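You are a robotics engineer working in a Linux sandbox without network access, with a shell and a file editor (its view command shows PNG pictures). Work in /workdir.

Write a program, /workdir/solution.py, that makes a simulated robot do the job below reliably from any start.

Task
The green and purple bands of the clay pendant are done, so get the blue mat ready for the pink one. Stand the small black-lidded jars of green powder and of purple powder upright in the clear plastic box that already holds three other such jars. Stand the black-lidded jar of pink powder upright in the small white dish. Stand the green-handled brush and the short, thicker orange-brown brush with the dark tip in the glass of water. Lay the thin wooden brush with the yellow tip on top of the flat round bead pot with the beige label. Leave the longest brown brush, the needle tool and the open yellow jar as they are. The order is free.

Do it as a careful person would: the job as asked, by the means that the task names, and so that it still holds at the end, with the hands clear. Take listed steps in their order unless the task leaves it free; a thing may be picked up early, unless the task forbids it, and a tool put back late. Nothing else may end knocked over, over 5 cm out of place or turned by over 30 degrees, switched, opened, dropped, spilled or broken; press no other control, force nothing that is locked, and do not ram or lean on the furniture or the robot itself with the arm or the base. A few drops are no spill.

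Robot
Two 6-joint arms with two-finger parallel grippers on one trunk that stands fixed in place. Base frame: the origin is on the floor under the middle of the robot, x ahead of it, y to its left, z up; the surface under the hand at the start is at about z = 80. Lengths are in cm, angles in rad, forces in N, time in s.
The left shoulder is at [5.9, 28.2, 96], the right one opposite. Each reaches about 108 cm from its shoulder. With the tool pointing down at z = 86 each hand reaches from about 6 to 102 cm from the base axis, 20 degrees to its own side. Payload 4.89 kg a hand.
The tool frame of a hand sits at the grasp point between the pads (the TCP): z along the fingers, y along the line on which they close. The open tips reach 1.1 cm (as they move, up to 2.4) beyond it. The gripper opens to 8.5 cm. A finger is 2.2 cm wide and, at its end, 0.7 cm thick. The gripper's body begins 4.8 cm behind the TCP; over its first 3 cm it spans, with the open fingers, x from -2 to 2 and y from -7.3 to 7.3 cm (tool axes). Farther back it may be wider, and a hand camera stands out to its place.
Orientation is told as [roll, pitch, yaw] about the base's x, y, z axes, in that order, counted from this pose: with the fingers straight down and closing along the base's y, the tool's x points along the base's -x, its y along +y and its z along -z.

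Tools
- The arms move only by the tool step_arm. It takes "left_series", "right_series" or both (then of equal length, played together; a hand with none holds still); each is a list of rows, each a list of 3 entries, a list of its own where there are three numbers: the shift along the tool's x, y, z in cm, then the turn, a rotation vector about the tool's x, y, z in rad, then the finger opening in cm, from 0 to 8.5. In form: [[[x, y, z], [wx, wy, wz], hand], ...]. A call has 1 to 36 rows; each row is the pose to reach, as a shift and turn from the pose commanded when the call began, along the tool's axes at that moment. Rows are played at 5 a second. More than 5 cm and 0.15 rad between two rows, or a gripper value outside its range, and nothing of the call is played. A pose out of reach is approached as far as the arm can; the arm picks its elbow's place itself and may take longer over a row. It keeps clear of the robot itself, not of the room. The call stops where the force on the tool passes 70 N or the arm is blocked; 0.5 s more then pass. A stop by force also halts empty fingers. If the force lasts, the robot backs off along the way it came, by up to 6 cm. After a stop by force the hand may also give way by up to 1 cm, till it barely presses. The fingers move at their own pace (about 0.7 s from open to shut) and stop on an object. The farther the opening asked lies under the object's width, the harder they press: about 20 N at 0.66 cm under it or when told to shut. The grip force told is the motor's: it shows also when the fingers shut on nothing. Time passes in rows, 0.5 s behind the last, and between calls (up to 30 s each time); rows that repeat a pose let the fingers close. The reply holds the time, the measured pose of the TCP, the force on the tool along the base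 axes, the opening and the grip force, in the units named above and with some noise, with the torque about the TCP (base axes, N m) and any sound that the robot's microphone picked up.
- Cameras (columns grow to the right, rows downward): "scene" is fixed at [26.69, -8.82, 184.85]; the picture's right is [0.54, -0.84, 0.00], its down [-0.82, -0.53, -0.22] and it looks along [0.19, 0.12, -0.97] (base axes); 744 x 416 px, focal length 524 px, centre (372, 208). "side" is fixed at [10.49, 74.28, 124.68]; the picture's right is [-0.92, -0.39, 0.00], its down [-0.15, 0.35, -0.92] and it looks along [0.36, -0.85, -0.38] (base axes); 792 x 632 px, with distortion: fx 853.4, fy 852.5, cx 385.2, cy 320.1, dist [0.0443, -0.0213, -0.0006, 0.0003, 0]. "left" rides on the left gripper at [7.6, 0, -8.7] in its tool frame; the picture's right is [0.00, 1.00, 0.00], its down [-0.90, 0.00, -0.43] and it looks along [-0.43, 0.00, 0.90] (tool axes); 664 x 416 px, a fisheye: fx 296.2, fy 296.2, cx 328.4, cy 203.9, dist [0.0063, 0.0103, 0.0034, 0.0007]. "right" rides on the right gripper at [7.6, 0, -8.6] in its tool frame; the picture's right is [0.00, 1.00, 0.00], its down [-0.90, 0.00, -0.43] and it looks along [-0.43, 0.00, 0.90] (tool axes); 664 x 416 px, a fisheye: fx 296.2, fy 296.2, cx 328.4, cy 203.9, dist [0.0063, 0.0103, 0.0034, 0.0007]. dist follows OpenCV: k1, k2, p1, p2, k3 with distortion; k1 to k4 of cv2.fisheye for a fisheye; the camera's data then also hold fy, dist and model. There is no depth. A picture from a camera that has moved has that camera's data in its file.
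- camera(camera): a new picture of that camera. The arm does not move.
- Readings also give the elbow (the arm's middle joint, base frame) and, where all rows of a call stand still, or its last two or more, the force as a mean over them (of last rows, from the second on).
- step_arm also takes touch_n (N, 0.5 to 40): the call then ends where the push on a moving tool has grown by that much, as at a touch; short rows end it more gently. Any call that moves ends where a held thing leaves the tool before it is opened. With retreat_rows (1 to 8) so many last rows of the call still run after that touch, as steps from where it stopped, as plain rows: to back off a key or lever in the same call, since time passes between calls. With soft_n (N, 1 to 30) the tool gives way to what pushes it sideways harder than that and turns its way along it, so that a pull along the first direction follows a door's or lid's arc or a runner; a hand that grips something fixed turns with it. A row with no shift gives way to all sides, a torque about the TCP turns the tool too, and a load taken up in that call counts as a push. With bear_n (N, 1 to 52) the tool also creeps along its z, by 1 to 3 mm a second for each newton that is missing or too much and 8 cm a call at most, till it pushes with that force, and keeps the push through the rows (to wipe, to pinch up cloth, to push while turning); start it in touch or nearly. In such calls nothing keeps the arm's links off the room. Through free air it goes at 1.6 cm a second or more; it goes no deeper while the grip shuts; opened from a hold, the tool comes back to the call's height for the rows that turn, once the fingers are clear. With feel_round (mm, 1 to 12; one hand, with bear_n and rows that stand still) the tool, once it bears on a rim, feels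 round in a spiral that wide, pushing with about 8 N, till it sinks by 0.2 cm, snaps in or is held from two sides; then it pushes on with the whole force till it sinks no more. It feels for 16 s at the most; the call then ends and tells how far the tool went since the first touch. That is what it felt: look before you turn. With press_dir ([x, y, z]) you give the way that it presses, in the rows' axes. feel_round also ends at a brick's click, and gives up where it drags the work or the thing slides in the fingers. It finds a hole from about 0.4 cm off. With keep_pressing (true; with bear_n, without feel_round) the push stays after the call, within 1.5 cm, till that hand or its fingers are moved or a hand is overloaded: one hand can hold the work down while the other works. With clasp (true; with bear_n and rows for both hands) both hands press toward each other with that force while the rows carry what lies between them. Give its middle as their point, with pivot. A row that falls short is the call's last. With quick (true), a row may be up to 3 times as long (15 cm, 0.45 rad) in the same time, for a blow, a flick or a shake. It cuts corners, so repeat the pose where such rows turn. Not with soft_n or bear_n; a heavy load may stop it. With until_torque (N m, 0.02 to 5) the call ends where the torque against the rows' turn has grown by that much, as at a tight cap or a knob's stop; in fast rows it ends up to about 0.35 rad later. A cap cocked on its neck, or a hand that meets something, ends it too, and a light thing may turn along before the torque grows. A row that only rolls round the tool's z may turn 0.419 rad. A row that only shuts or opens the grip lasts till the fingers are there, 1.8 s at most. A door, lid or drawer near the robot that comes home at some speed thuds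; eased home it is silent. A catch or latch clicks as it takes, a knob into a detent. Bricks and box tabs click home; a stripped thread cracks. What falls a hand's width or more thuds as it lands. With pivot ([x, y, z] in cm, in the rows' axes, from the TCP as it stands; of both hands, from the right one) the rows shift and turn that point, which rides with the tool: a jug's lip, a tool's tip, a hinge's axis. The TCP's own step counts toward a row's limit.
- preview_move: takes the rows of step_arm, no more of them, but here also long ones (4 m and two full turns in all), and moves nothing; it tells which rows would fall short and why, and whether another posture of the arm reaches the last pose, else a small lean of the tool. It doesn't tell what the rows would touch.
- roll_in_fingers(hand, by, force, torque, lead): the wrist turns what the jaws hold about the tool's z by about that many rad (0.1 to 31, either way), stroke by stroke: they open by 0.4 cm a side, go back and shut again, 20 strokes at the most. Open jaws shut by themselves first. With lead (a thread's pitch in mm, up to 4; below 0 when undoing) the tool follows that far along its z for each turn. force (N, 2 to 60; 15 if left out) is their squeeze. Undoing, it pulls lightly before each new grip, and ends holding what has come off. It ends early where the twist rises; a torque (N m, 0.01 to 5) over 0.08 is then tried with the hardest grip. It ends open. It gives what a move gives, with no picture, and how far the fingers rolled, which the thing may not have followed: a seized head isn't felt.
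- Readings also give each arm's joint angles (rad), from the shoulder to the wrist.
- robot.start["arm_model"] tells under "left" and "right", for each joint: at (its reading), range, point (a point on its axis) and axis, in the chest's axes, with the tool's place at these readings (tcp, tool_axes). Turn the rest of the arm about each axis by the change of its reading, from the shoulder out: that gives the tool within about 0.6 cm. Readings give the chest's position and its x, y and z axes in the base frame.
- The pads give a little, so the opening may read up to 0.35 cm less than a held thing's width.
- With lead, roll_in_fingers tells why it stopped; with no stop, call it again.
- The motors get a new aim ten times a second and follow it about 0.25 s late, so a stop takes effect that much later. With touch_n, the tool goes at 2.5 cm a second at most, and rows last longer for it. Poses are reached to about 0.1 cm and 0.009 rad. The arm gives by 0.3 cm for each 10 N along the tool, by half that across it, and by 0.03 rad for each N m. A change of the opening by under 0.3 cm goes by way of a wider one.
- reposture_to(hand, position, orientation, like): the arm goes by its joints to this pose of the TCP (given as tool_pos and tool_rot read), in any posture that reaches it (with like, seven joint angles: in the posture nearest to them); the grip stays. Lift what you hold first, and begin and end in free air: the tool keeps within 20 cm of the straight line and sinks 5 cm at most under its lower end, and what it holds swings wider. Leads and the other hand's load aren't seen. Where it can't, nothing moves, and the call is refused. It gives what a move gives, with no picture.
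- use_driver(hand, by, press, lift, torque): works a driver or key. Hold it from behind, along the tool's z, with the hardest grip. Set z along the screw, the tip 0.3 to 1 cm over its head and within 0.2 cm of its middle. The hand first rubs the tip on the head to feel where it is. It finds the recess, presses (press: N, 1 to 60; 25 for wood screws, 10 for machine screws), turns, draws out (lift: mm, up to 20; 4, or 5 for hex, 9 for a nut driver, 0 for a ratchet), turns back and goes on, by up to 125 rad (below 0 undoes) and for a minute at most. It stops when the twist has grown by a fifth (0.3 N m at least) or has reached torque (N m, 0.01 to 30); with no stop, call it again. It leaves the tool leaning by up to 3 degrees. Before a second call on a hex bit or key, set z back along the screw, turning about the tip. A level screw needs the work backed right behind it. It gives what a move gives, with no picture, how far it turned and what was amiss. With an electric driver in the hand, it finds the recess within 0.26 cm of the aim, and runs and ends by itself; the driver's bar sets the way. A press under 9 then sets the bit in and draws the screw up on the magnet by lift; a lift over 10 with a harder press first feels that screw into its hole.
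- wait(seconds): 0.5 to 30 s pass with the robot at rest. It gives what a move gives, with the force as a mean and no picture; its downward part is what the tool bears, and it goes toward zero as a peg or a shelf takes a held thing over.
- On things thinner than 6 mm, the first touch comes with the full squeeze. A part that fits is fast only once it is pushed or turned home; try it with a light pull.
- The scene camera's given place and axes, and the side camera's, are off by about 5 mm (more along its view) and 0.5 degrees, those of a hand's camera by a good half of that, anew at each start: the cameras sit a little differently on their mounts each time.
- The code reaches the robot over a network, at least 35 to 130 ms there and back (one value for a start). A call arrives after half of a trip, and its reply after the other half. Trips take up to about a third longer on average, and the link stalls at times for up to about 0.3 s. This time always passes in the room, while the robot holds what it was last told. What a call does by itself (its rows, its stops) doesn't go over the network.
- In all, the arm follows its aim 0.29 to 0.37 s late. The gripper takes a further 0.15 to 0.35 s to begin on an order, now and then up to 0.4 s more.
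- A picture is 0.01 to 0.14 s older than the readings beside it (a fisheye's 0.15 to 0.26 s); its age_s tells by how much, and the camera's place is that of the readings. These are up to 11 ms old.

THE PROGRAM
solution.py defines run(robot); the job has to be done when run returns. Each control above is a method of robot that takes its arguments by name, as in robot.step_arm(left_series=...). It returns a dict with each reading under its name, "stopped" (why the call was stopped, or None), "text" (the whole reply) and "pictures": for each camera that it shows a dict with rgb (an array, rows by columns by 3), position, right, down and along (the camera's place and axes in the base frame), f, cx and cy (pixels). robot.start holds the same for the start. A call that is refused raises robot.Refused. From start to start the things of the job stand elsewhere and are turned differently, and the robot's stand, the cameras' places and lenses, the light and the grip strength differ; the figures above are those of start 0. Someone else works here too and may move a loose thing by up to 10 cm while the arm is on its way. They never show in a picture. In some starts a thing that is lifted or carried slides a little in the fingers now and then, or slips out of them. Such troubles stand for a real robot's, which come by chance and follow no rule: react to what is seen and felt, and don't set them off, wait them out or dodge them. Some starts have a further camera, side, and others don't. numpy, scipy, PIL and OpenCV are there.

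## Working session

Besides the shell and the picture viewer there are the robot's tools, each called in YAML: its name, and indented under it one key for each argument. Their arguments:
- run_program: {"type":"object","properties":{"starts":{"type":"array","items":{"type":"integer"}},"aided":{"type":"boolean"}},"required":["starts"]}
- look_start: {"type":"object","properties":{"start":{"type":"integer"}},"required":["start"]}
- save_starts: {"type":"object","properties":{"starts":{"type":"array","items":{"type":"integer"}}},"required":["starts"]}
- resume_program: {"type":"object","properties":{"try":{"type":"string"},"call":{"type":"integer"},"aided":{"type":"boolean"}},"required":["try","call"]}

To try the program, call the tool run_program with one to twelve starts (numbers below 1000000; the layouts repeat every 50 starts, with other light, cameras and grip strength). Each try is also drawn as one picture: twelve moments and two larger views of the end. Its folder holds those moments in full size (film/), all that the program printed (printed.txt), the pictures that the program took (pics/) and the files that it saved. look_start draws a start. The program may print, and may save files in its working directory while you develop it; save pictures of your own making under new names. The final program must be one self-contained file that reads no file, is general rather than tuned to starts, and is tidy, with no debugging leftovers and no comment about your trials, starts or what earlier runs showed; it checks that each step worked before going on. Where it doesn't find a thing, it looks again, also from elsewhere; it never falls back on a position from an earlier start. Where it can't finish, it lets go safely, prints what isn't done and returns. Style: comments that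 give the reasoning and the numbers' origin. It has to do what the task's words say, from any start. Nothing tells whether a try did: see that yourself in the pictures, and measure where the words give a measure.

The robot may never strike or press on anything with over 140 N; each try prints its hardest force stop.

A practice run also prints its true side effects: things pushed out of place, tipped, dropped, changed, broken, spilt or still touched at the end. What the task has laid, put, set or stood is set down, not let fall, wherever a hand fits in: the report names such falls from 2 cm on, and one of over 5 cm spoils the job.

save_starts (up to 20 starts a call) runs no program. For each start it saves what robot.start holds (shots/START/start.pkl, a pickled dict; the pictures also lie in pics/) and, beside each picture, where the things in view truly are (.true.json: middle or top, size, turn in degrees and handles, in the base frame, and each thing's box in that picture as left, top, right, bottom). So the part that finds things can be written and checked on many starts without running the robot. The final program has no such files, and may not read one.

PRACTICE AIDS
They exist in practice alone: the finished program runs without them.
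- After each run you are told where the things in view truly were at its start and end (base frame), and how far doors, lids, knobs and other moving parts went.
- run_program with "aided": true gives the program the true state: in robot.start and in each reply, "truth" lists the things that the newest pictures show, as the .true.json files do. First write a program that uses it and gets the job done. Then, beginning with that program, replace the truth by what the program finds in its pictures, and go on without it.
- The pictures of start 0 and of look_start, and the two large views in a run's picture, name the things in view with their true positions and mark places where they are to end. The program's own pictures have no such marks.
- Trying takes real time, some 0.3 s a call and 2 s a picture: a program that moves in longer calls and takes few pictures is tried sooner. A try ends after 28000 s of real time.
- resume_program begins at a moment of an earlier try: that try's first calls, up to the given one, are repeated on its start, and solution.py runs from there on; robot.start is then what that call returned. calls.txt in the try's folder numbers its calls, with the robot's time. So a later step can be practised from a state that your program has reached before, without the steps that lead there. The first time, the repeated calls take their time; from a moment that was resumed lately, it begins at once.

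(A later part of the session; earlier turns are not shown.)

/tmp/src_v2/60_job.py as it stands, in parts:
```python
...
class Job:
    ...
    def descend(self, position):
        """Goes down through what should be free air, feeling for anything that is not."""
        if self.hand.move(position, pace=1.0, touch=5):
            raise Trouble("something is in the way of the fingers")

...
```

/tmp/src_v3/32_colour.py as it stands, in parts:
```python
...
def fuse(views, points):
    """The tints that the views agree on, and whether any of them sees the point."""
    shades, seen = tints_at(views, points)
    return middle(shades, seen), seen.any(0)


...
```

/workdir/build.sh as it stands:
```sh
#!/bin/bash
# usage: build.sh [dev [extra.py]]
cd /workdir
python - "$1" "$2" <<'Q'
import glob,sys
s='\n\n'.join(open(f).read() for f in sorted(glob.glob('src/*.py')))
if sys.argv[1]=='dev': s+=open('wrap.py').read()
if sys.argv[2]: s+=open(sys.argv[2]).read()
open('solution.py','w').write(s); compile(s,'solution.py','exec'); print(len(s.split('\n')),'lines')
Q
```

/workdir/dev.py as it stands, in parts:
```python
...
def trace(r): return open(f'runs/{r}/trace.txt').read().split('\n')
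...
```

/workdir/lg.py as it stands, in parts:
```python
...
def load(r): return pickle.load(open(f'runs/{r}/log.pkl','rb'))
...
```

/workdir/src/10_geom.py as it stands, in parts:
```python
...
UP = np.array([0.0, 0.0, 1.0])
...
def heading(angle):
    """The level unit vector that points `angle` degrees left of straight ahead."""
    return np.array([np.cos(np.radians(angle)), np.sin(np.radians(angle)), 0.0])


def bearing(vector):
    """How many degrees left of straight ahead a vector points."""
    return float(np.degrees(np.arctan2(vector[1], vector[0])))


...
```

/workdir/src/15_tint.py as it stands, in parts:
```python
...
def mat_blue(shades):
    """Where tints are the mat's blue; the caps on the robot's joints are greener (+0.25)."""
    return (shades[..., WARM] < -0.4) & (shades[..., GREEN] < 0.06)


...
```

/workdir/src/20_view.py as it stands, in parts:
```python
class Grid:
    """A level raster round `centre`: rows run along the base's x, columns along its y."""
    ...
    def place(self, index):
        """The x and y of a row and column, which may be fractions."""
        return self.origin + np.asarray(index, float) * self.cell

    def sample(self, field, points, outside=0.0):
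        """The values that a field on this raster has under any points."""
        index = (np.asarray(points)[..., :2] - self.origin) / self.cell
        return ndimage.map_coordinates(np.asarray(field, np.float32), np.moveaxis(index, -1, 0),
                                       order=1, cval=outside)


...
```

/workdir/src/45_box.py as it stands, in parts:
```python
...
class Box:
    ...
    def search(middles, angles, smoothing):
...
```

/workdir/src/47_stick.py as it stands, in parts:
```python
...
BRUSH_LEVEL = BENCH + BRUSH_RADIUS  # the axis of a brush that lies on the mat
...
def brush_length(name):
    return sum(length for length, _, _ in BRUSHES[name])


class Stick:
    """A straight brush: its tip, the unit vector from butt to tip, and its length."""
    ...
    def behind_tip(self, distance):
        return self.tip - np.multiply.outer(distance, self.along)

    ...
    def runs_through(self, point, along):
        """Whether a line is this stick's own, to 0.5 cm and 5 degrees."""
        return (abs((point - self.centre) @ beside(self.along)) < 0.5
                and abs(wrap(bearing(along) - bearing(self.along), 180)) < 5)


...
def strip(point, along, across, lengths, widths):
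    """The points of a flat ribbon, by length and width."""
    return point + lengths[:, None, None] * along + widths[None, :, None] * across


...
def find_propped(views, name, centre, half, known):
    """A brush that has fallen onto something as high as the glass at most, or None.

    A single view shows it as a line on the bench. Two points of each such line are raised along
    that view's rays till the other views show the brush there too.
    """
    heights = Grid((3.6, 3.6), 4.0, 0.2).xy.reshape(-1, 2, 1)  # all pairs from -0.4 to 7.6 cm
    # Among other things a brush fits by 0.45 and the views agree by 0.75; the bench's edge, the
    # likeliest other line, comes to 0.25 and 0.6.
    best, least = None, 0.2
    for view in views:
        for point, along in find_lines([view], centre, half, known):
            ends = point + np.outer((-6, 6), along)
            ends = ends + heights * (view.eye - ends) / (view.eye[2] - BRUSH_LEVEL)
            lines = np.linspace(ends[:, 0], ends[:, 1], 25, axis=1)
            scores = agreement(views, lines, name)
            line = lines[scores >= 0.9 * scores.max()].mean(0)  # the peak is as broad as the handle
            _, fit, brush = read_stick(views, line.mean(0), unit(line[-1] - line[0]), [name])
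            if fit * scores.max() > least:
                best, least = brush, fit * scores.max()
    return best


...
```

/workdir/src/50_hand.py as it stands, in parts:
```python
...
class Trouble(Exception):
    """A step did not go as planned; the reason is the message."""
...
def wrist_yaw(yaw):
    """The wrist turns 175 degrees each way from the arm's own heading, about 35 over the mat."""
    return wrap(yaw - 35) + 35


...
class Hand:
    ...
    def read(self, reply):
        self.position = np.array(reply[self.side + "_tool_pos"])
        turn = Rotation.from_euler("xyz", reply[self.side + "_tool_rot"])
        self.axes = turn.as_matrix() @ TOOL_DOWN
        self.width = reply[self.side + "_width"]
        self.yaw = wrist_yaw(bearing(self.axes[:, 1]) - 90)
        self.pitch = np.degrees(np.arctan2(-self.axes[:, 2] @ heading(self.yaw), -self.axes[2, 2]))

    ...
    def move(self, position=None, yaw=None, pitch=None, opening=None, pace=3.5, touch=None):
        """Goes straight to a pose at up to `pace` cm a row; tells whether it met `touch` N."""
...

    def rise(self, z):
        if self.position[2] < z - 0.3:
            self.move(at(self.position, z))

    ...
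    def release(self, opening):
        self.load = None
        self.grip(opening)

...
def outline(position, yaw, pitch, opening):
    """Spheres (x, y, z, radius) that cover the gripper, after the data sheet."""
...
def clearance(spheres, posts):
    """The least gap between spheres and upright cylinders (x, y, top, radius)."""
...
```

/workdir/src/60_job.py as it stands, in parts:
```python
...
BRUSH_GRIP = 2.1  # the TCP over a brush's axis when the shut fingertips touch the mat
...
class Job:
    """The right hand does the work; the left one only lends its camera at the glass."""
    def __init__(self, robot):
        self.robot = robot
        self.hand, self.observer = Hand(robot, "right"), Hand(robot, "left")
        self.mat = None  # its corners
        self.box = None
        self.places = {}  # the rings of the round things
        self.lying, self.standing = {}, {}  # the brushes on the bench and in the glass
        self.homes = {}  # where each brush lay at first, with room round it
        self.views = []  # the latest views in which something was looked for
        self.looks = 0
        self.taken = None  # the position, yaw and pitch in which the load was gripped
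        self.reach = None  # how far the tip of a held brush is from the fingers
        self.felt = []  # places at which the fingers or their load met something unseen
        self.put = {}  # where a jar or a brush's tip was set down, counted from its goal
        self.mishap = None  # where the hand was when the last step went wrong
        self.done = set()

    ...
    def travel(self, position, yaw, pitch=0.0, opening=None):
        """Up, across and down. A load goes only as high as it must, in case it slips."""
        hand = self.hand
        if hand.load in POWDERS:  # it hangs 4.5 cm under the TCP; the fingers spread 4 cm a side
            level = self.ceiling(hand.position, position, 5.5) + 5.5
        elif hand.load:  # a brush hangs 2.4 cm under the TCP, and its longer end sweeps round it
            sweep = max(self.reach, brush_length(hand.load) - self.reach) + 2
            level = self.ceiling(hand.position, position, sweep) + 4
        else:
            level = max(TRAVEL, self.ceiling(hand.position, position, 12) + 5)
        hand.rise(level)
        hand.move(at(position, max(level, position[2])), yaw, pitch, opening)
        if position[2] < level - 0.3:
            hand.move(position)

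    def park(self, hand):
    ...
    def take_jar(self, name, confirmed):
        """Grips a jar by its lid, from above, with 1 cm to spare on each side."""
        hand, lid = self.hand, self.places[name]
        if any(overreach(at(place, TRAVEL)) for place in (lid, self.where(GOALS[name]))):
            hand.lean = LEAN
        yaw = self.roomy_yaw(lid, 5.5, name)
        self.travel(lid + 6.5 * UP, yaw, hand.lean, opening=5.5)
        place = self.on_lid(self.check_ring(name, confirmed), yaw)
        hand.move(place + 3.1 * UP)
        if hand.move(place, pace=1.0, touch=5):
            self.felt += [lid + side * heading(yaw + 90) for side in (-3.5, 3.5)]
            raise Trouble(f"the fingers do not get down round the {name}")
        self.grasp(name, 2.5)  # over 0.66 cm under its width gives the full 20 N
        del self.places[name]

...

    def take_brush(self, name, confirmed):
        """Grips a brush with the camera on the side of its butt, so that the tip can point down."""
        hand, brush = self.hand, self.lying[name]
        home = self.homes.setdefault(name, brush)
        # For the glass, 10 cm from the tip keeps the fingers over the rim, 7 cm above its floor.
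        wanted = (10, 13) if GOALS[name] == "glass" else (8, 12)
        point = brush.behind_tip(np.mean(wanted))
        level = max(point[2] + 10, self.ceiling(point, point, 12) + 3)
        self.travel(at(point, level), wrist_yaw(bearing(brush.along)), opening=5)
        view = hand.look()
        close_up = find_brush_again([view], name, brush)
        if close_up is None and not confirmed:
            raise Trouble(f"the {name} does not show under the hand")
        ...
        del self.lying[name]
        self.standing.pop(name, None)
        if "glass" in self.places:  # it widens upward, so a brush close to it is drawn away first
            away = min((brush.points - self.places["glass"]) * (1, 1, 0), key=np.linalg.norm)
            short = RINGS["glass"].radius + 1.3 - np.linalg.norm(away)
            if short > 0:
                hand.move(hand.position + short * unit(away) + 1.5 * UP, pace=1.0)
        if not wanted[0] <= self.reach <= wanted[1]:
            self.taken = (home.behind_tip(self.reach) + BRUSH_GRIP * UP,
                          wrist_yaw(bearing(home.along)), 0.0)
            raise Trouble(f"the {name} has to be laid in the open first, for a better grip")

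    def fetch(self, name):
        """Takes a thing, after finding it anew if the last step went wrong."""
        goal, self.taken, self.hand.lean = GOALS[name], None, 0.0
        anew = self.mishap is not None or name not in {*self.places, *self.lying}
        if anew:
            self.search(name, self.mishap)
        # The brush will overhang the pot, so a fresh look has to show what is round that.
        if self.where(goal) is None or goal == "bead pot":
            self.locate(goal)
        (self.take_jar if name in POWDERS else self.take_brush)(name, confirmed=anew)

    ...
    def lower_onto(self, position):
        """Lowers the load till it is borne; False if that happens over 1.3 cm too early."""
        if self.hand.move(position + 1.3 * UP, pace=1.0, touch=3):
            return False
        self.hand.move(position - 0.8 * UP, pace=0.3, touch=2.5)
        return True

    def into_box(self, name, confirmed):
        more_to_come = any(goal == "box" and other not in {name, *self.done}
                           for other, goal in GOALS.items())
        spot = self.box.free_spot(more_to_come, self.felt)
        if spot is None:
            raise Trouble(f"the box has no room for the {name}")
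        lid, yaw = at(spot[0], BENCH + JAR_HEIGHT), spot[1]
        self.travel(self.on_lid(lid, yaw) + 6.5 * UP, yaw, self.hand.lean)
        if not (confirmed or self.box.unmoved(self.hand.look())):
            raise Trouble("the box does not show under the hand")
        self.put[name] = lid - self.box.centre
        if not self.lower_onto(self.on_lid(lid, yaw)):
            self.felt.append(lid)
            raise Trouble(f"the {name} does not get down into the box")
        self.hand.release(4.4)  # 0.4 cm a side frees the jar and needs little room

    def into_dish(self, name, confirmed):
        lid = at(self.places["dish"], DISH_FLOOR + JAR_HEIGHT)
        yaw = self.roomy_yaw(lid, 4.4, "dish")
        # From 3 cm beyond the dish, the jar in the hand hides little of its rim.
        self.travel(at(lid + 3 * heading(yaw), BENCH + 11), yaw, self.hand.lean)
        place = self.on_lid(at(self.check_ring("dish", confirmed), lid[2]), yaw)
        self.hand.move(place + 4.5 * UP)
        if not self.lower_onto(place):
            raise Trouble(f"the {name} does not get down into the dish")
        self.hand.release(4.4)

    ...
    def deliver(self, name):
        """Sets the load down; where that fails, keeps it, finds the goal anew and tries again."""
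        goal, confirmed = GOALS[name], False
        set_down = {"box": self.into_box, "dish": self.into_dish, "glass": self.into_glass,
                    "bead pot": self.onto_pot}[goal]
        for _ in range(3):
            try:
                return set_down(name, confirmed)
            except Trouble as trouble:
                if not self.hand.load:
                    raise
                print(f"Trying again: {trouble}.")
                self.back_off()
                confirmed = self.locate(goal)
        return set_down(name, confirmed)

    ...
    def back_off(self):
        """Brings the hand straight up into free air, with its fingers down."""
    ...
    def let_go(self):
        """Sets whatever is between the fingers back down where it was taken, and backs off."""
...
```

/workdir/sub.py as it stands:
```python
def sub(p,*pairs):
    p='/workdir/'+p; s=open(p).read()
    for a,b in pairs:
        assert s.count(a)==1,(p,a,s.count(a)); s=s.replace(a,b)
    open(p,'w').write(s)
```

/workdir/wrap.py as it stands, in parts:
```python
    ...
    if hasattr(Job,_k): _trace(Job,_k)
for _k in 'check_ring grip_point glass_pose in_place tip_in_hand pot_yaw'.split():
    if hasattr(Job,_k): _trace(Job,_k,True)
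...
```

View /tmp/a.png

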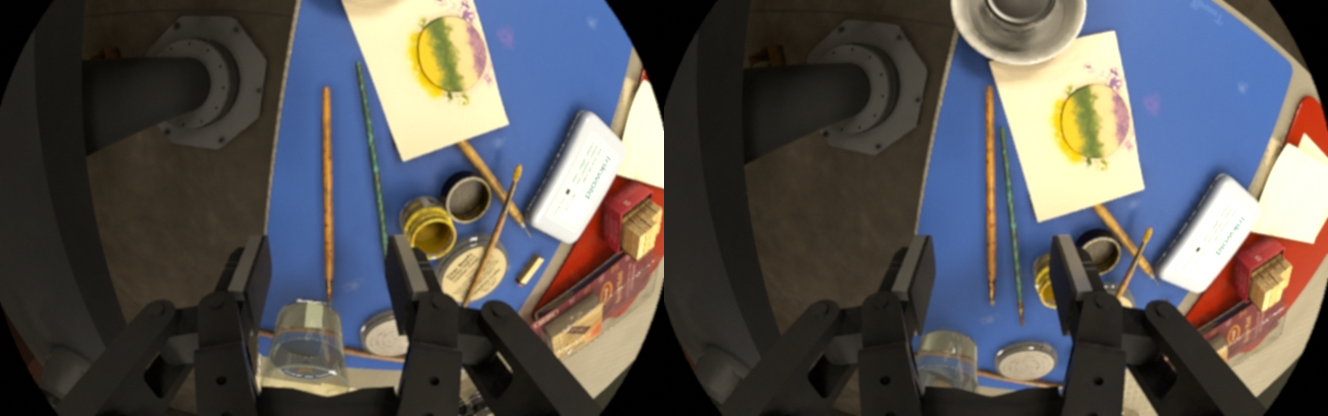

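```bash
cd /workdir && grep "= find_propped" runs/023_start104/trace.txt | sed 's/.*->//' ; cp -r src /tmp/src_v4 && python - <<'Q'
from sub import sub
sub('src/50_hand.py',
('''    def rise(self, z):
''','''    def descend(self, position):
        """Goes down slowly through what should be free air; 4 N is eight times the noise."""
        if self.move(position, pace=1.0, touch=4):
            raise Trouble("something is in the hand's way")

    def rise(self, z):
'''))
sub('src/47_stick.py',
('''            if fit * scores.max() > least:
                best, least = brush, fit * scores.max()
''','''            taken = any(stick.runs_through(brush.centre, brush.along) for stick in known)
            if fit * scores.max() > least and not taken:
                best, least = brush, fit * scores.max()
'''))
sub('src/60_job.py',
('''        self.homes = {}  # where each brush lay at first, with room round it
''',''),
('''        if position[2] < level - 0.3:
            hand.move(position)
''','''        if position[2] < level - 0.3:
            hand.descend(position)
'''),
('''        hand.move(place + 3.1 * UP)
''','''        hand.descend(place + 3.1 * UP)
'''),
('''        self.hand.move(place + 4.5 * UP)
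''','''        self.hand.descend(place + 4.5 * UP)
'''),
('''        home = self.homes.setdefault(name, brush)
''',''),
('''    def take_brush(self, name, confirmed):
''','''    def open_place(self, name, grips):
        """Where a brush has the most bare mat round it, and the hand has room at these grips."""
        grid, posts, length = Grid(self.mat.mean(0), 26, 0.2), self.posts(), brush_length(name)
        points = grid.points(BRUSH_LEVEL)
        shades, seen = fuse(self.views, points)
        bare = seen & mat_blue(shades)
        for *place, _, radius in posts:  # the mat shows through the glass
            bare &= np.linalg.norm(grid.xy - place, axis=2) > radius
        room = np.minimum(ndimage.distance_transform_edt(bare) * grid.cell, 2.5)
        tips, places = points[::4, ::4].reshape(-1, 3), []
        for yaw in range(-130, 200, 10):
            rooms = grid.sample(room, tips[:, None] - np.arange(length)[:, None] * heading(yaw))
            worths = rooms.mean(1) + rooms.min(1) - abs(yaw - self.hand.yaw) / 1000
            for best in np.argsort(-worths)[:20]:
                brush = Stick(tips[best], heading(yaw), length)
                gap = min(clearance(outline(grip + BRUSH_GRIP * UP, yaw, 0, 1.8), posts)
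                          for grip in brush.behind_tip(grips))
                places.append((worths[best] + 5 * min(gap, 1.0), brush))
        return max(places, key=lambda place: place[0])[1]

    def take_brush(self, name, confirmed):
'''),
('''            self.taken = (home.behind_tip(self.reach) + BRUSH_GRIP * UP,
                          wrist_yaw(bearing(home.along)), 0.0)
            raise Trouble(f"the {name} has to be laid in the open first, for a better grip")
''','''            brush = self.open_place(name, [self.reach, np.mean(wanted)])
            self.set_down(brush.behind_tip(self.reach) + BRUSH_GRIP * UP,
                          wrist_yaw(bearing(brush.along)), 0.0)
            raise Trouble(f"the {name} had to be laid in the open first, for a better grip")
'''),
('''        """Takes a thing, after finding it anew if the last step went wrong."""
''','''        """Takes a thing, after finding it anew if the last step went wrong."""
        if self.hand.load:  # opening the fingers for the next thing would drop it
            self.let_go()
'''),
('''    def into_box(self, name, confirmed):
''','''    def set_down(self, position, yaw, pitch):
        """Puts whatever is between the fingers on the bench, with the hand in this pose."""
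        if np.linalg.norm(self.hand.position - position) > 1:
            self.travel(position + 2 * UP, yaw, pitch)
            self.lower_onto(position)
        self.hand.release(min(self.hand.width + 1.0, 8.5))

    def into_box(self, name, confirmed):
'''),
('''        set_down = {"box": self.into_box, "dish": self.into_dish, "glass": self.into_glass,
                    "bead pot": self.onto_pot}[goal]
''','''        put_in_place = {"box": self.into_box, "dish": self.into_dish, "glass": self.into_glass,
                        "bead pot": self.onto_pot}[goal]
'''),
('''                return set_down(name, confirmed)
            except''','''                return put_in_place(name, confirmed)
            except'''),
('''        return set_down(name, confirmed)

''','''        return put_in_place(name, confirmed)

'''),
('''        hand = self.hand
        if hand.pressing and self.taken is not None:
            position, yaw, pitch = self.taken
            if np.linalg.norm(hand.position - position) > 1:
                self.back_off()
                self.travel(position + 4 * UP, yaw, pitch)
                self.lower_onto(position)
            hand.release(min(hand.width + 1.0, 8.5))
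        self.back_off()
''','''        if self.hand.pressing and self.taken is not None:
            if np.linalg.norm(self.hand.position - self.taken[0]) > 1:
                self.back_off()
            self.set_down(*self.taken)
        self.back_off()
'''),
)
sub('wrap.py',("tip_in_hand pot_yaw'","tip_in_hand pot_yaw open_place'"))
Q
./build.sh dev; cat inj1.py inj2.py
```

```text
 None (5.3s)
 Stick(c=[57.29 -4.57 81.98] tip=[56.4   4.29 82.1 ] yaw=95.7 el=-1 ) (25.1s)
1649 lines

# wrong beliefs, to exercise the paths for moved things
_gb=Job.get_bearings
def _gb2(s):
    _gb(s)
    s.places['purple jar']=s.places['purple jar']+(-6,-7,0)
    s.places['dish']=s.places['dish']+(7,-6,0)
    s.places['glass']=s.places['glass']+(6,7,0)
    s.lying['green brush'].tip=s.lying['green brush'].tip+(5,7,0)
    s.lying['short brush'].tip=s.lying['short brush'].tip+(-3,0,0)
    d=np.array([-7.,6.5,0]); b=s.box; b.centre=b.centre+d; b.grid=Grid(b.centre,11)
Job.get_bearings=_gb2

# real drops in mid-carry, to exercise the recovery
_dropped=set(); _mv=Hand.move
def _mv2(h,position=None,yaw=None,pitch=None,opening=None,**k):
    if h.load in BRUSHES and h.load not in _dropped and position is not None and apart(position,h.position)>6:
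        _dropped.add(h.load); rs=np.random.default_rng(int(abs(h.position[0]*1000))); f=rs.uniform(0.2,0.9)
        a=np.r_[h.position,h.yaw,h.pitch]; b=np.r_[position,yaw,pitch]; way=b-a
        n=int(1+1.3*max(np.linalg.norm(way[:3])/3.5,np.linalg.norm(way[3:])/7.8)); rows=[h.row(a+s*way) for s in np.arange(1,n+1)/n]
        cut=max(1,int(f*n)-2)
        for r in rows[cut:]: r[2]=h.width+1.5
        _n('DROP',h.load); h.read(h.robot.step_arm(right_series=rows[:cut+5]))
        h.grip(h.opening)
    return _mv(h,position,yaw,pitch,opening,**k)
Hand.move=_mv2
```

```bash
cd /workdir && cat > inj3.py <<'Q'

# forced grips at a brush's end, to exercise laying it in the open
_gp=Job.grip_point; _once=set()
def _gp2(s,view,name,wanted):
    if name in _once: return _gp(s,view,name,wanted)
    _once.add(name); L=brush_length(name); flip=(len(_once)+int(s.places['dish'][0]))%2
    return _gp(s,view,name,(2,3) if flip else (L-3,L-2))
Job.grip_point=_gp2
Q
./build.sh dev inj3.py
```

```text
1657 lines
```

run_program:
  starts: [104,101,107,124]
  aided: true

```text
start 104: the program ran to its end; ended at 630 s after 292 calls; force stops 0; side effects: none; picture: runs/024_start104/film.png
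truly, at the start (base frame, cm): green mica jar middle [60.0, -13.0, 81.8], turned 35.0 degrees; clear pigment box top [68.9, -30.6, 80.1], turned -116.0 degrees; purple mica jar middle [55.3, 19.9, 81.8], turned 92.0 degrees; pink mica jar middle [60.5, 13.1, 81.8], turned 28.0 degrees; mixing dish top [43.0, 17.7, 80.5], turned -90.0 degrees; thin paint brush middle [47.4, 1.7, 80.4], turned -69.0 degrees; water cup top [44.5, -11.9, 80.6], turned -90.0 degrees; round paint brush middle [41.2, 1.5, 80.4], turned 92.0 degrees; bead pot middle [57.2, -3.4, 80.7], turned 67.0 degrees; short paint brush middle [44.2, -0.5, 80.4], turned -79.0 degrees; gold mica jar lid middle [63.8, -31.5, 83.0], turned -13.0 degrees; silver mica jar lid middle [67.3, -27.1, 81.9], turned 163.0 degrees; green mica jar lid middle [60.0, -13.0, 83.0], turned 35.0 degrees; silver mica jar middle [66.9, -28.3, 81.9], turned 163.0 degrees; gold mica jar middle [63.8, -31.5, 81.8], turned -13.0 degrees; copper mica jar lid middle [67.7, -31.5, 81.9], turned -155.0 degrees
truly, at the end (base frame, cm): green mica jar middle [71.9, -30.9, 81.8], turned 25.0 degrees; clear pigment box top [68.9, -30.7, 80.1], turned -116.0 degrees; purple mica jar middle [72.1, -26.7, 81.8], turned 142.0 degrees; pink mica jar middle [43.0, 17.8, 82.2], turned 28.0 degrees; mixing dish top [43.0, 17.7, 80.5], turned -90.0 degrees; thin paint brush middle [41.6, -11.3, 88.0], turned 0.0 degrees; water cup top [44.5, -11.9, 80.6], turned -90.0 degrees; round paint brush middle [57.2, -3.4, 81.8], turned -85.0 degrees; bead pot middle [57.2, -3.4, 80.7], turned 67.0 degrees; short paint brush middle [41.7, -11.9, 87.8], turned -1.0 degrees; glaze pot lid middle [58.0, -50.5, 84.3], turned 166.0 degrees; clay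 scrap middle [54.0, -39.4, 84.6], turned 168.0 degrees; clear plastic bag middle [53.8, -39.3, 84.5]; clay scrap middle [53.8, -39.6, 83.9], turned -124.0 degrees; clay scrap middle [54.2, -39.3, 83.2], turned -170.0 degrees; paper wipe middle [46.8, -57.8, 80.6]
Trouble: the yellow-tipped brush had to be laid in the open first, for a better grip.
Trouble: the short brush had to be laid in the open first, for a better grip.
Trouble: the green brush had to be laid in the open first, for a better grip.

start 101: the program ran to its end; ended at 621 s after 281 calls; force stops 0; side effects: none; picture: runs/024_start101/film.png
truly, at the start (base frame, cm): green mica jar middle [65.0, -8.0, 81.8], turned 35.0 degrees; clear pigment box top [73.9, -25.7, 80.1], turned -116.0 degrees; purple mica jar middle [60.3, 24.9, 81.8], turned 92.0 degrees; pink mica jar middle [65.5, 18.1, 81.8], turned 28.0 degrees; mixing dish top [51.2, 25.7, 80.5], turned -152.0 degrees; thin paint brush middle [52.4, 6.7, 80.4], turned -69.0 degrees; water cup top [49.5, -6.9, 80.6], turned -90.0 degrees; round paint brush middle [46.2, 6.5, 80.4], turned 92.0 degrees; bead pot middle [62.2, 1.6, 80.7], turned 67.0 degrees; short paint brush middle [49.2, 4.5, 80.4], turned -79.0 degrees; clay scrap middle [59.0, -34.4, 84.6], turned 168.0 degrees; clear plastic bag middle [58.8, -34.3, 84.5]; brush water glass middle [49.5, -6.8, 83.9], turned -90.0 degrees; clay scrap middle [58.8, -34.6, 83.9], turned -124.0 degrees; long paint brush middle [54.9, -10.8, 80.5], turned -7.0 degrees; clay scrap middle [59.2, -34.3, 83.2], turned -170.0 degrees
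truly, at the end (base frame, cm): green mica jar middle [77.1, -25.8, 81.8], turned 26.0 degrees; clear pigment box top [73.9, -25.6, 80.1], turned -116.0 degrees; purple mica jar middle [76.7, -21.4, 81.8], turned 141.0 degrees; pink mica jar middle [51.2, 25.8, 82.2], turned 28.0 degrees; mixing dish top [51.2, 25.7, 80.5], turned -152.0 degrees; thin paint brush middle [46.6, -6.3, 88.0], turned 0.0 degrees; water cup top [49.5, -6.9, 80.6], turned -90.0 degrees; round paint brush middle [62.1, 1.4, 81.8], turned 95.0 degrees; bead pot middle [62.2, 1.6, 80.7], turned 67.0 degrees; short paint brush middle [46.7, -6.9, 87.8], turned 0.0 degrees; paper wipe middle [51.8, -52.8, 80.6]; glaze pot lid middle [63.0, -45.5, 84.3], turned 166.0 degrees; clay scrap middle [59.0, -34.4, 84.6], turned 168.0 degrees; round clay blank middle [51.8, -64.2, 80.7], turned -90.0 degrees; clear plastic bag middle [58.8, -34.3, 84.5]; clay scrap middle [58.8, -34.6, 83.9], turned -124.0 degrees
Trouble: the yellow-tipped brush had to be laid in the open first, for a better grip.
Trouble: the short brush had to be laid in the open first, for a better grip.
Trouble: the green brush had to be laid in the open first, for a better grip.

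start 107: the program ran to its end; ended at 538 s after 246 calls; force stops 0; side effects: none; picture: runs/024_start107/film.png
truly, at the start (base frame, cm): green mica jar middle [55.0, -13.0, 81.8], turned 35.0 degrees; clear pigment box top [63.9, -30.6, 80.1], turned -116.0 degrees; purple mica jar middle [50.3, 19.9, 81.8], turned 92.0 degrees; pink mica jar middle [55.5, 13.1, 81.8], turned 28.0 degrees; mixing dish top [37.8, 16.0, 80.5], turned 178.0 degrees; thin paint brush middle [42.4, 1.7, 80.4], turned -69.0 degrees; water cup top [39.5, -11.9, 80.6], turned -90.0 degrees; round paint brush middle [36.2, 1.5, 80.4], turned 92.0 degrees; bead pot middle [52.2, -3.4, 80.7], turned 67.0 degrees; short paint brush middle [39.2, -0.5, 80.4], turned -79.0 degrees; copper mica jar middle [63.2, -32.6, 81.9], turned -155.0 degrees; copper mica jar lid middle [62.7, -31.5, 81.9], turned -155.0 degrees; gold mica jar lid middle [58.8, -31.5, 83.0], turned -13.0 degrees; clear plastic box middle [63.9, -30.6, 81.8], turned -116.0 degrees; clay block middle [62.8, -45.1, 80.8], turned -116.0 degrees; clay offcut middle [58.1, -35.8, 81.8], turned -116.0 degrees
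truly, at the end (base frame, cm): green mica jar middle [67.2, -30.2, 81.8], turned 26.0 degrees; clear pigment box top [63.9, -30.7, 80.1], turned -116.0 degrees; purple mica jar middle [66.6, -26.1, 81.8], turned 157.0 degrees; pink mica jar middle [37.7, 16.1, 82.2], turned 28.0 degrees; mixing dish top [37.8, 16.0, 80.5], turned 178.0 degrees; thin paint brush middle [36.6, -12.4, 88.0], turned -1.0 degrees; water cup top [39.5, -11.9, 80.6], turned -90.0 degrees; round paint brush middle [52.3, -3.3, 81.8], turned 95.0 degrees; bead pot middle [52.2, -3.4, 80.7], turned 67.0 degrees; short paint brush middle [36.7, -11.7, 87.8], turned 0.0 degrees; glaze pot lid middle [53.0, -50.5, 84.3], turned 166.0 degrees; clay scrap middle [49.0, -39.4, 84.6], turned 168.0 degrees; clear plastic bag middle [48.8, -39.3, 84.5]; clay scrap middle [48.8, -39.6, 83.9], turned -124.0 degrees; glaze pot middle [53.0, -50.5, 82.3], turned 166.0 degrees; clay scrap middle [49.2, -39.3, 83.2], turned -170.0 degrees
Trouble: the yellow-tipped brush had to be laid in the open first, for a better grip.
Trouble: the short brush had to be laid in the open first, for a better grip.

start 124: the program ran to its end; ended at 566 s after 268 calls; force stops 0; side effects: none; picture: runs/024_start124/film.png
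truly, at the start (base frame, cm): green mica jar middle [65.0, -3.0, 81.8], turned 35.0 degrees; clear pigment box top [73.9, -20.7, 80.1], turned -116.0 degrees; purple mica jar middle [60.3, 29.9, 81.8], turned 92.0 degrees; pink mica jar middle [65.5, 23.1, 81.8], turned 28.0 degrees; mixing dish top [51.2, 31.1, 80.5], turned -100.0 degrees; thin paint brush middle [52.4, 11.7, 80.4], turned -69.0 degrees; water cup top [49.5, -1.9, 80.7], turned -90.0 degrees; round paint brush middle [46.2, 11.5, 80.4], turned 92.0 degrees; bead pot middle [62.2, 6.6, 80.7], turned 67.0 degrees; short paint brush middle [49.2, 9.5, 80.4], turned -79.0 degrees; purple mica jar lid middle [60.3, 29.9, 83.0], turned 92.0 degrees; pink mica jar lid middle [65.5, 23.1, 83.0], turned 28.0 degrees; mixing dish middle [51.2, 31.1, 81.5], turned -100.0 degrees; clay scrap middle [59.0, -29.4, 84.6], turned 168.0 degrees; clear plastic bag middle [58.8, -29.3, 84.5]; clay scrap middle [58.8, -29.6, 83.9], turned -124.0 degrees
truly, at the end (base frame, cm): green mica jar middle [77.3, -21.0, 81.8], turned 23.0 degrees; clear pigment box top [73.9, -20.6, 80.1], turned -116.0 degrees; purple mica jar middle [77.2, -16.8, 81.8], turned 142.0 degrees; pink mica jar middle [51.1, 31.1, 82.2], turned 73.0 degrees; mixing dish top [51.2, 31.1, 80.5], turned -100.0 degrees; thin paint brush middle [46.6, -1.1, 88.0], turned -3.0 degrees; water cup top [49.5, -1.9, 80.6], turned -90.0 degrees; round paint brush middle [62.2, 6.5, 81.8], turned 95.0 degrees; bead pot middle [62.2, 6.6, 80.7], turned 67.0 degrees; short paint brush middle [46.7, -1.9, 87.8], turned 0.0 degrees; paper wipe middle [51.8, -47.8, 80.6]; round clay blank middle [51.8, -59.2, 80.7], turned -90.0 degrees; glaze pot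 lid middle [63.0, -40.5, 84.3], turned 166.0 degrees; baking tile middle [55.0, -62.5, 80.3], turned -87.0 degrees; glaze pot middle [63.0, -40.5, 82.3], turned 166.0 degrees; oval clay ornament middle [57.8, -65.5, 80.7], turned -80.0 degrees
Trouble: the yellow-tipped brush had to be laid in the open first, for a better grip.
Trouble: the short brush had to be laid in the open first, for a better grip.
Trouble: the green brush had to be laid in the open first, for a better grip.
```

```bash
cd /workdir && for d in runs/024_*; do echo $d; grep "= open_place" $d/trace.txt | sed 's/^ *= open_place//' | cut -c1-150; done; python - <<'Q'
import pickle,cv2,numpy as np,re
ims=[]
for s in (104,101):
    r=f'/workdir/runs/024_start{s}'; L=pickle.load(open(r+'/log.pkl','rb')); T=open(r+'/trace.txt').read()
    row=[]
    for m in re.finditer(r'= open_place',T):
        v=int(re.search(r'find_brush_again \[\[v(\d+)\]',T[m.end():]).group(1)); row.append(cv2.resize(L[v]['pic']['rgb'][:340,100:560],None,fx=0.9,fy=0.9))
    ims.append(np.hstack(row))
cv2.imwrite('/tmp/a.png',np.vstack(ims)[...,::-1])
Q
```

```text
runs/024_start101
 [ yellow-tipped brush [17.00 10.00]] -> Stick(c=[61.42 18.   80.4 ] tip=[58.  27.4 80.4] yaw=110.0 el=-0 ) (0.9s)
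 [ short brush [5.00 11.50]] -> Stick(c=[61.36 19.76 80.4 ] tip=[64.4 11.4 80.4] yaw=-70.0 el=-0 ) (1.0s)
 [ green brush [9.50 11.50]] -> Stick(c=[48.42  7.56 80.4 ] tip=[50.  -1.4 80.4] yaw=-80.0 el=-0 ) (1.0s)
runs/024_start104
 [ yellow-tipped brush [2.00 10.00]] -> Stick(c=[55.78 13.8  80.4 ] tip=[59.2  4.4 80.4] yaw=-70.0 el=-0 ) (0.8s)
 [ short brush [15.50 11.50]] -> Stick(c=[56.44 18.64 80.4 ] tip=[64.8 15.6 80.4] yaw=-20.0 el=-0 ) (0.9s)
 [ green brush [3.00 11.50]] -> Stick(c=[44.89  1.75 80.4 ] tip=[48.  -6.8 80.4] yaw=-70.0 el=-0 ) (1.2s)
runs/024_start107
 [ yellow-tipped brush [17.00 10.00]] -> Stick(c=[50.82 13.4  80.4 ] tip=[47.4 22.8 80.4] yaw=110.0 el=-0 ) (0.9s)
 [ short brush [5.50 11.50]] -> Stick(c=[53.8 14.1 80.4] tip=[53.8  5.2 80.4] yaw=-90.0 el=-0 ) (1.1s)
runs/024_start124
 [ yellow-tipped brush [17.00 10.00]] -> Stick(c=[61.39 23.41 80.4 ] tip=[57.97 32.81 80.4 ] yaw=110.0 el=-0 ) (1.0s)
 [ short brush [5.50 11.50]] -> Stick(c=[61.32 24.37 80.4 ] tip=[64.37 16.01 80.4 ] yaw=-70.0 el=-0 ) (0.9s)
 [ green brush [9.50 11.50]] -> Stick(c=[48.39 12.17 80.4 ] tip=[49.97  3.21 80.4 ] yaw=-80.0 el=-0 ) (1.0s)
```

View /tmp/a.png

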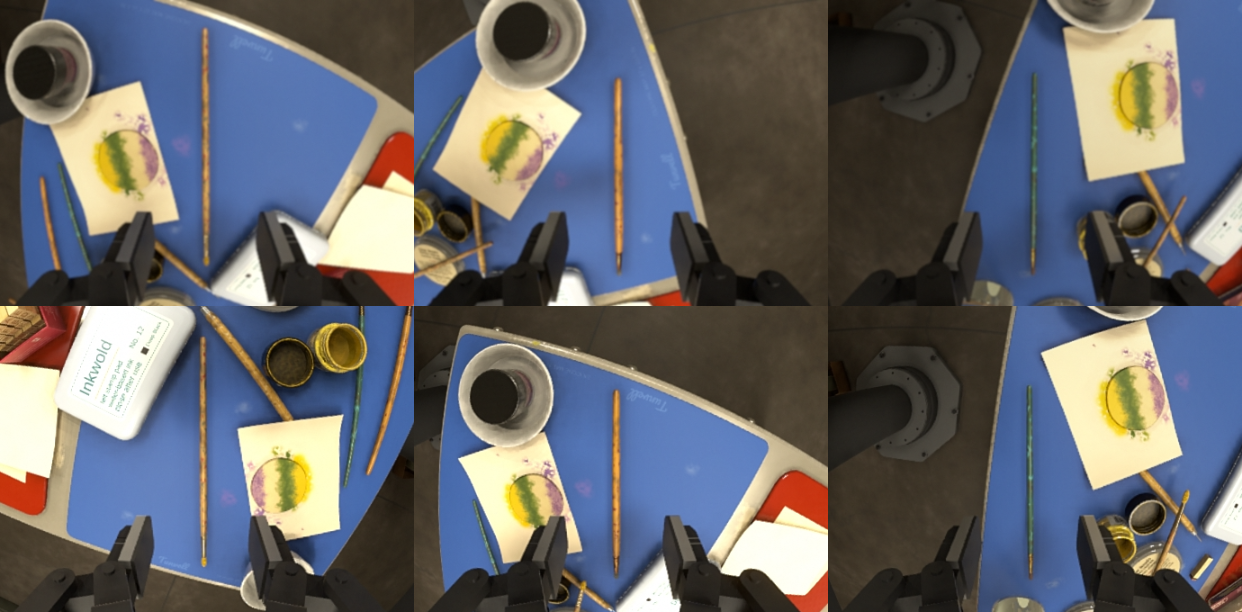

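```bash
cd /workdir && for d in runs/*/; do [ -f $d/trace.txt ] && ! grep -q "DROP" $d/trace.txt && grep -q "slipped" $d/trace.txt && { echo "== $d"; grep -B14 -m1 "slipped" $d/trace.txt | sed 's/^ *//' | grep "^#.* r t\|^!" | tail -4 | sed 's/ F \[.*\]//' | cut -c1-100; }; done 2>/dev/null | head -70
```

```text
== runs/008_start3/
#116 r t 255.7 [47.04, 7.5, 82.53] [ -0. -69.] w 1.73 4  5 : TOUCH 
#117 r t 258.0 [47.03, 7.5, 82.54] [ -0. -69.] w 0.44   
#118 r t 260.6 [46.99, 7.28, 99.83] [ -0. -69.] w 0.0   8 : the held thing left the tool 
! into_glass Trouble('it slipped out of the fingers')
== runs/008_start7/
#115 r t 247.4 [41.54, 3.78, 82.53] [  0. -69.] w 1.84 4  5 : TOUCH 
#116 r t 249.3 [41.54, 3.78, 82.53] [  0. -69.] w 0.48   
#117 r t 251.8 [41.52, 3.76, 99.62] [  0. -69.] w 0.0   8 : the held thing left the tool 
! into_glass Trouble('it slipped out of the fingers')
== runs/012_start18/
#88 r t 189.8 [43.84, 6.71, 82.53] [  0. -79.] w 1.86 4  5 : TOUCH 
#89 r t 191.9 [43.74, 6.68, 82.55] [  0. -79.] w 0.6   
#90 r t 193.4 [43.46, 8.72, 83.11] [  0. -79.] w 0.0   
! take_brush Trouble('the short brush slipped out of the fingers')
== runs/012_start23/
#154 r t 334.9 [36.28, 5.25, 82.54] [ 0. 93.] w 0.53   
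#155 r t 336.1 [36.29, 5.34, 82.83] [ 0. 93.] w 0.53   
#156 r t 338.4 [36.29, 5.35, 99.46] [ 0. 93.] w 0.01   8 : the held thing left the tool 
! onto_pot Trouble('the yellow-tipped brush slipped out of the fingers')
== runs/012_start25/
#154 r t 325.9 [36.28, 10.22, 82.55] [ 0. 92.] w 0.54   
#155 r t 327.1 [36.33, 10.32, 82.83] [-0. 92.] w 0.54   
#156 r t 329.6 [36.18, 10.32, 100.67] [-0. 92.] w 0.0   8 : the held thing left the tool 
! onto_pot Trouble('the yellow-tipped brush slipped out of the fingers')
== runs/023_start104/
#121 r t 243.7 [43.76, 1.52, 82.53] [  0. -79.] w 0.6   
#122 r t 245.4 [44.93, 3.39, 84.06] [ -0. -79.] w 0.6   
#123 r t 246.9 [44.83, 3.28, 91.66] [  0. -79.] w 0.0   
! into_glass Trouble('the short brush slipped out of the fingers')
```

```bash
cd /workdir && python - <<'Q'
import glob,re,collections
for f in sorted(glob.glob('runs/02[2-4]_*/trace.txt')):
    cur=None; out=collections.OrderedDict()
    for l in open(f):
        l=l.strip()
        m=re.match(r'> persist \[ (.*)\]',l)
        if m: cur=m.group(1)
        m=re.match(r'TRUTH (.*?) (\[.*\])',l)
        if m:
            n=m.group(1); own={'green jar':'green mica jar','purple jar':'purple mica jar','pink jar':'pink mica jar','yellow-tipped brush':'round paint brush','short brush':'short paint brush','green brush':'thin paint brush'}.get(cur)
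            if n!=own: out.setdefault((n,cur),[]).append(m.group(2))
    if out: print(f.split('/')[1],{k:(len(v),v[-1]) for k,v in out.items()})
Q
```

```text
023_start104 {('brush water glass', 'short brush'): (4, '[ 44.4 -11.9  83.9]'), ('thin paint brush', 'short brush'): (1, '[47.2  1.6 80.4]')}
024_start101 {('black ink pad', 'yellow-tipped brush'): (1, '[70.  11.7 80.7]')}
024_start104 {('black ink pad', 'yellow-tipped brush'): (1, '[64.7  6.6 80.7]')}
```

```bash
cd /workdir && for s in 101 104; do grep -B4 -A1 "TRUTH black ink" runs/024_start$s/trace.txt | sed 's/^ *//' | cut -c1-120; python - <<Q
import pickle
L=pickle.load(open('/workdir/runs/024_start$s/log.pkl','rb')); print(L[8]['truth']['black ink pad'])
Q
done
```

```text
TRUTH round paint brush [61.5 17.9 81.6] yaw 110.0 tilt 0
#102 r t 233.7 [63.81, 11.46, 82.53] [  0. 110.] w 0.46 F [-0.2, -0.5, 1.0] 2.5  8 : TOUCH 
TRUTH round paint brush [61.5 17.9 80.4] yaw 110.0 tilt 0
#103 r t 235.7 [63.81, 11.46, 82.54] [  0. 110.] w 1.48 F [-0.3, -0.2, 0.2]   
TRUTH black ink pad [70.  11.7 80.7] yaw -100.0 tilt 0
! take_brush Trouble('the yellow-tipped brush had to be laid in the open first, for a better grip')
TRUTH round paint brush [55.7 14.  81.7] yaw -70.0 tilt 0
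#102 r t 230.3 [58.58, 6.23, 82.54] [  0. -70.] w 0.48 F [0.1, 0.6, 1.1] 2.5  8 : TOUCH 
TRUTH round paint brush [55.8 14.  80.4] yaw -70.0 tilt 0
#103 r t 232.2 [58.57, 6.23, 82.55] [ -0. -70.] w 1.5 F [0.2, -0.3, 0.3]   
TRUTH black ink pad [64.7  6.6 80.7] yaw -101.0 tilt 0
! take_brush Trouble('the yellow-tipped brush had to be laid in the open first, for a better grip')Traceback (most recent call last):
  File "<stdin>", line 2, in <module>
KeyError: 'black ink pad'
Traceback (most recent call last):
  File "<stdin>", line 2, in <module>
KeyError: 'black ink pad'
```

```bash
cd /workdir && python - <<'Q'
from sub import sub
sub('src/60_job.py',
('''        tips, places = points[::4, ::4].reshape(-1, 3), []
''','''        tips, places = points[::4, ::4].reshape(-1, 3), []
        marks = np.r_[grips, 0:length]  # the room is read at the grips, and at each centimetre
'''),
('''            rooms = grid.sample(room, tips[:, None] - np.arange(length)[:, None] * heading(yaw))
            worths = rooms.mean(1) + rooms.min(1) - abs(yaw - self.hand.yaw) / 1000
''','''            rooms = grid.sample(room, tips[:, None] - marks[:, None] * heading(yaw))
            worths = (rooms.mean(1) + rooms.min(1) + rooms[:, :len(grips)].min(1)
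                      - abs(yaw - self.hand.yaw) / 1000)
'''),
('''        room = np.minimum(ndimage.distance_transform_edt(bare) * grid.cell, 2.5)
''','''        # The corners of the fingertips are 2 cm from a brush's axis when they let go.
        room = np.minimum(ndimage.distance_transform_edt(bare) * grid.cell, 2.5)
'''))
Q
cat inj1.py inj2.py > inj12.py; ./build.sh dev inj12.py
```

```text
1678 lines
```

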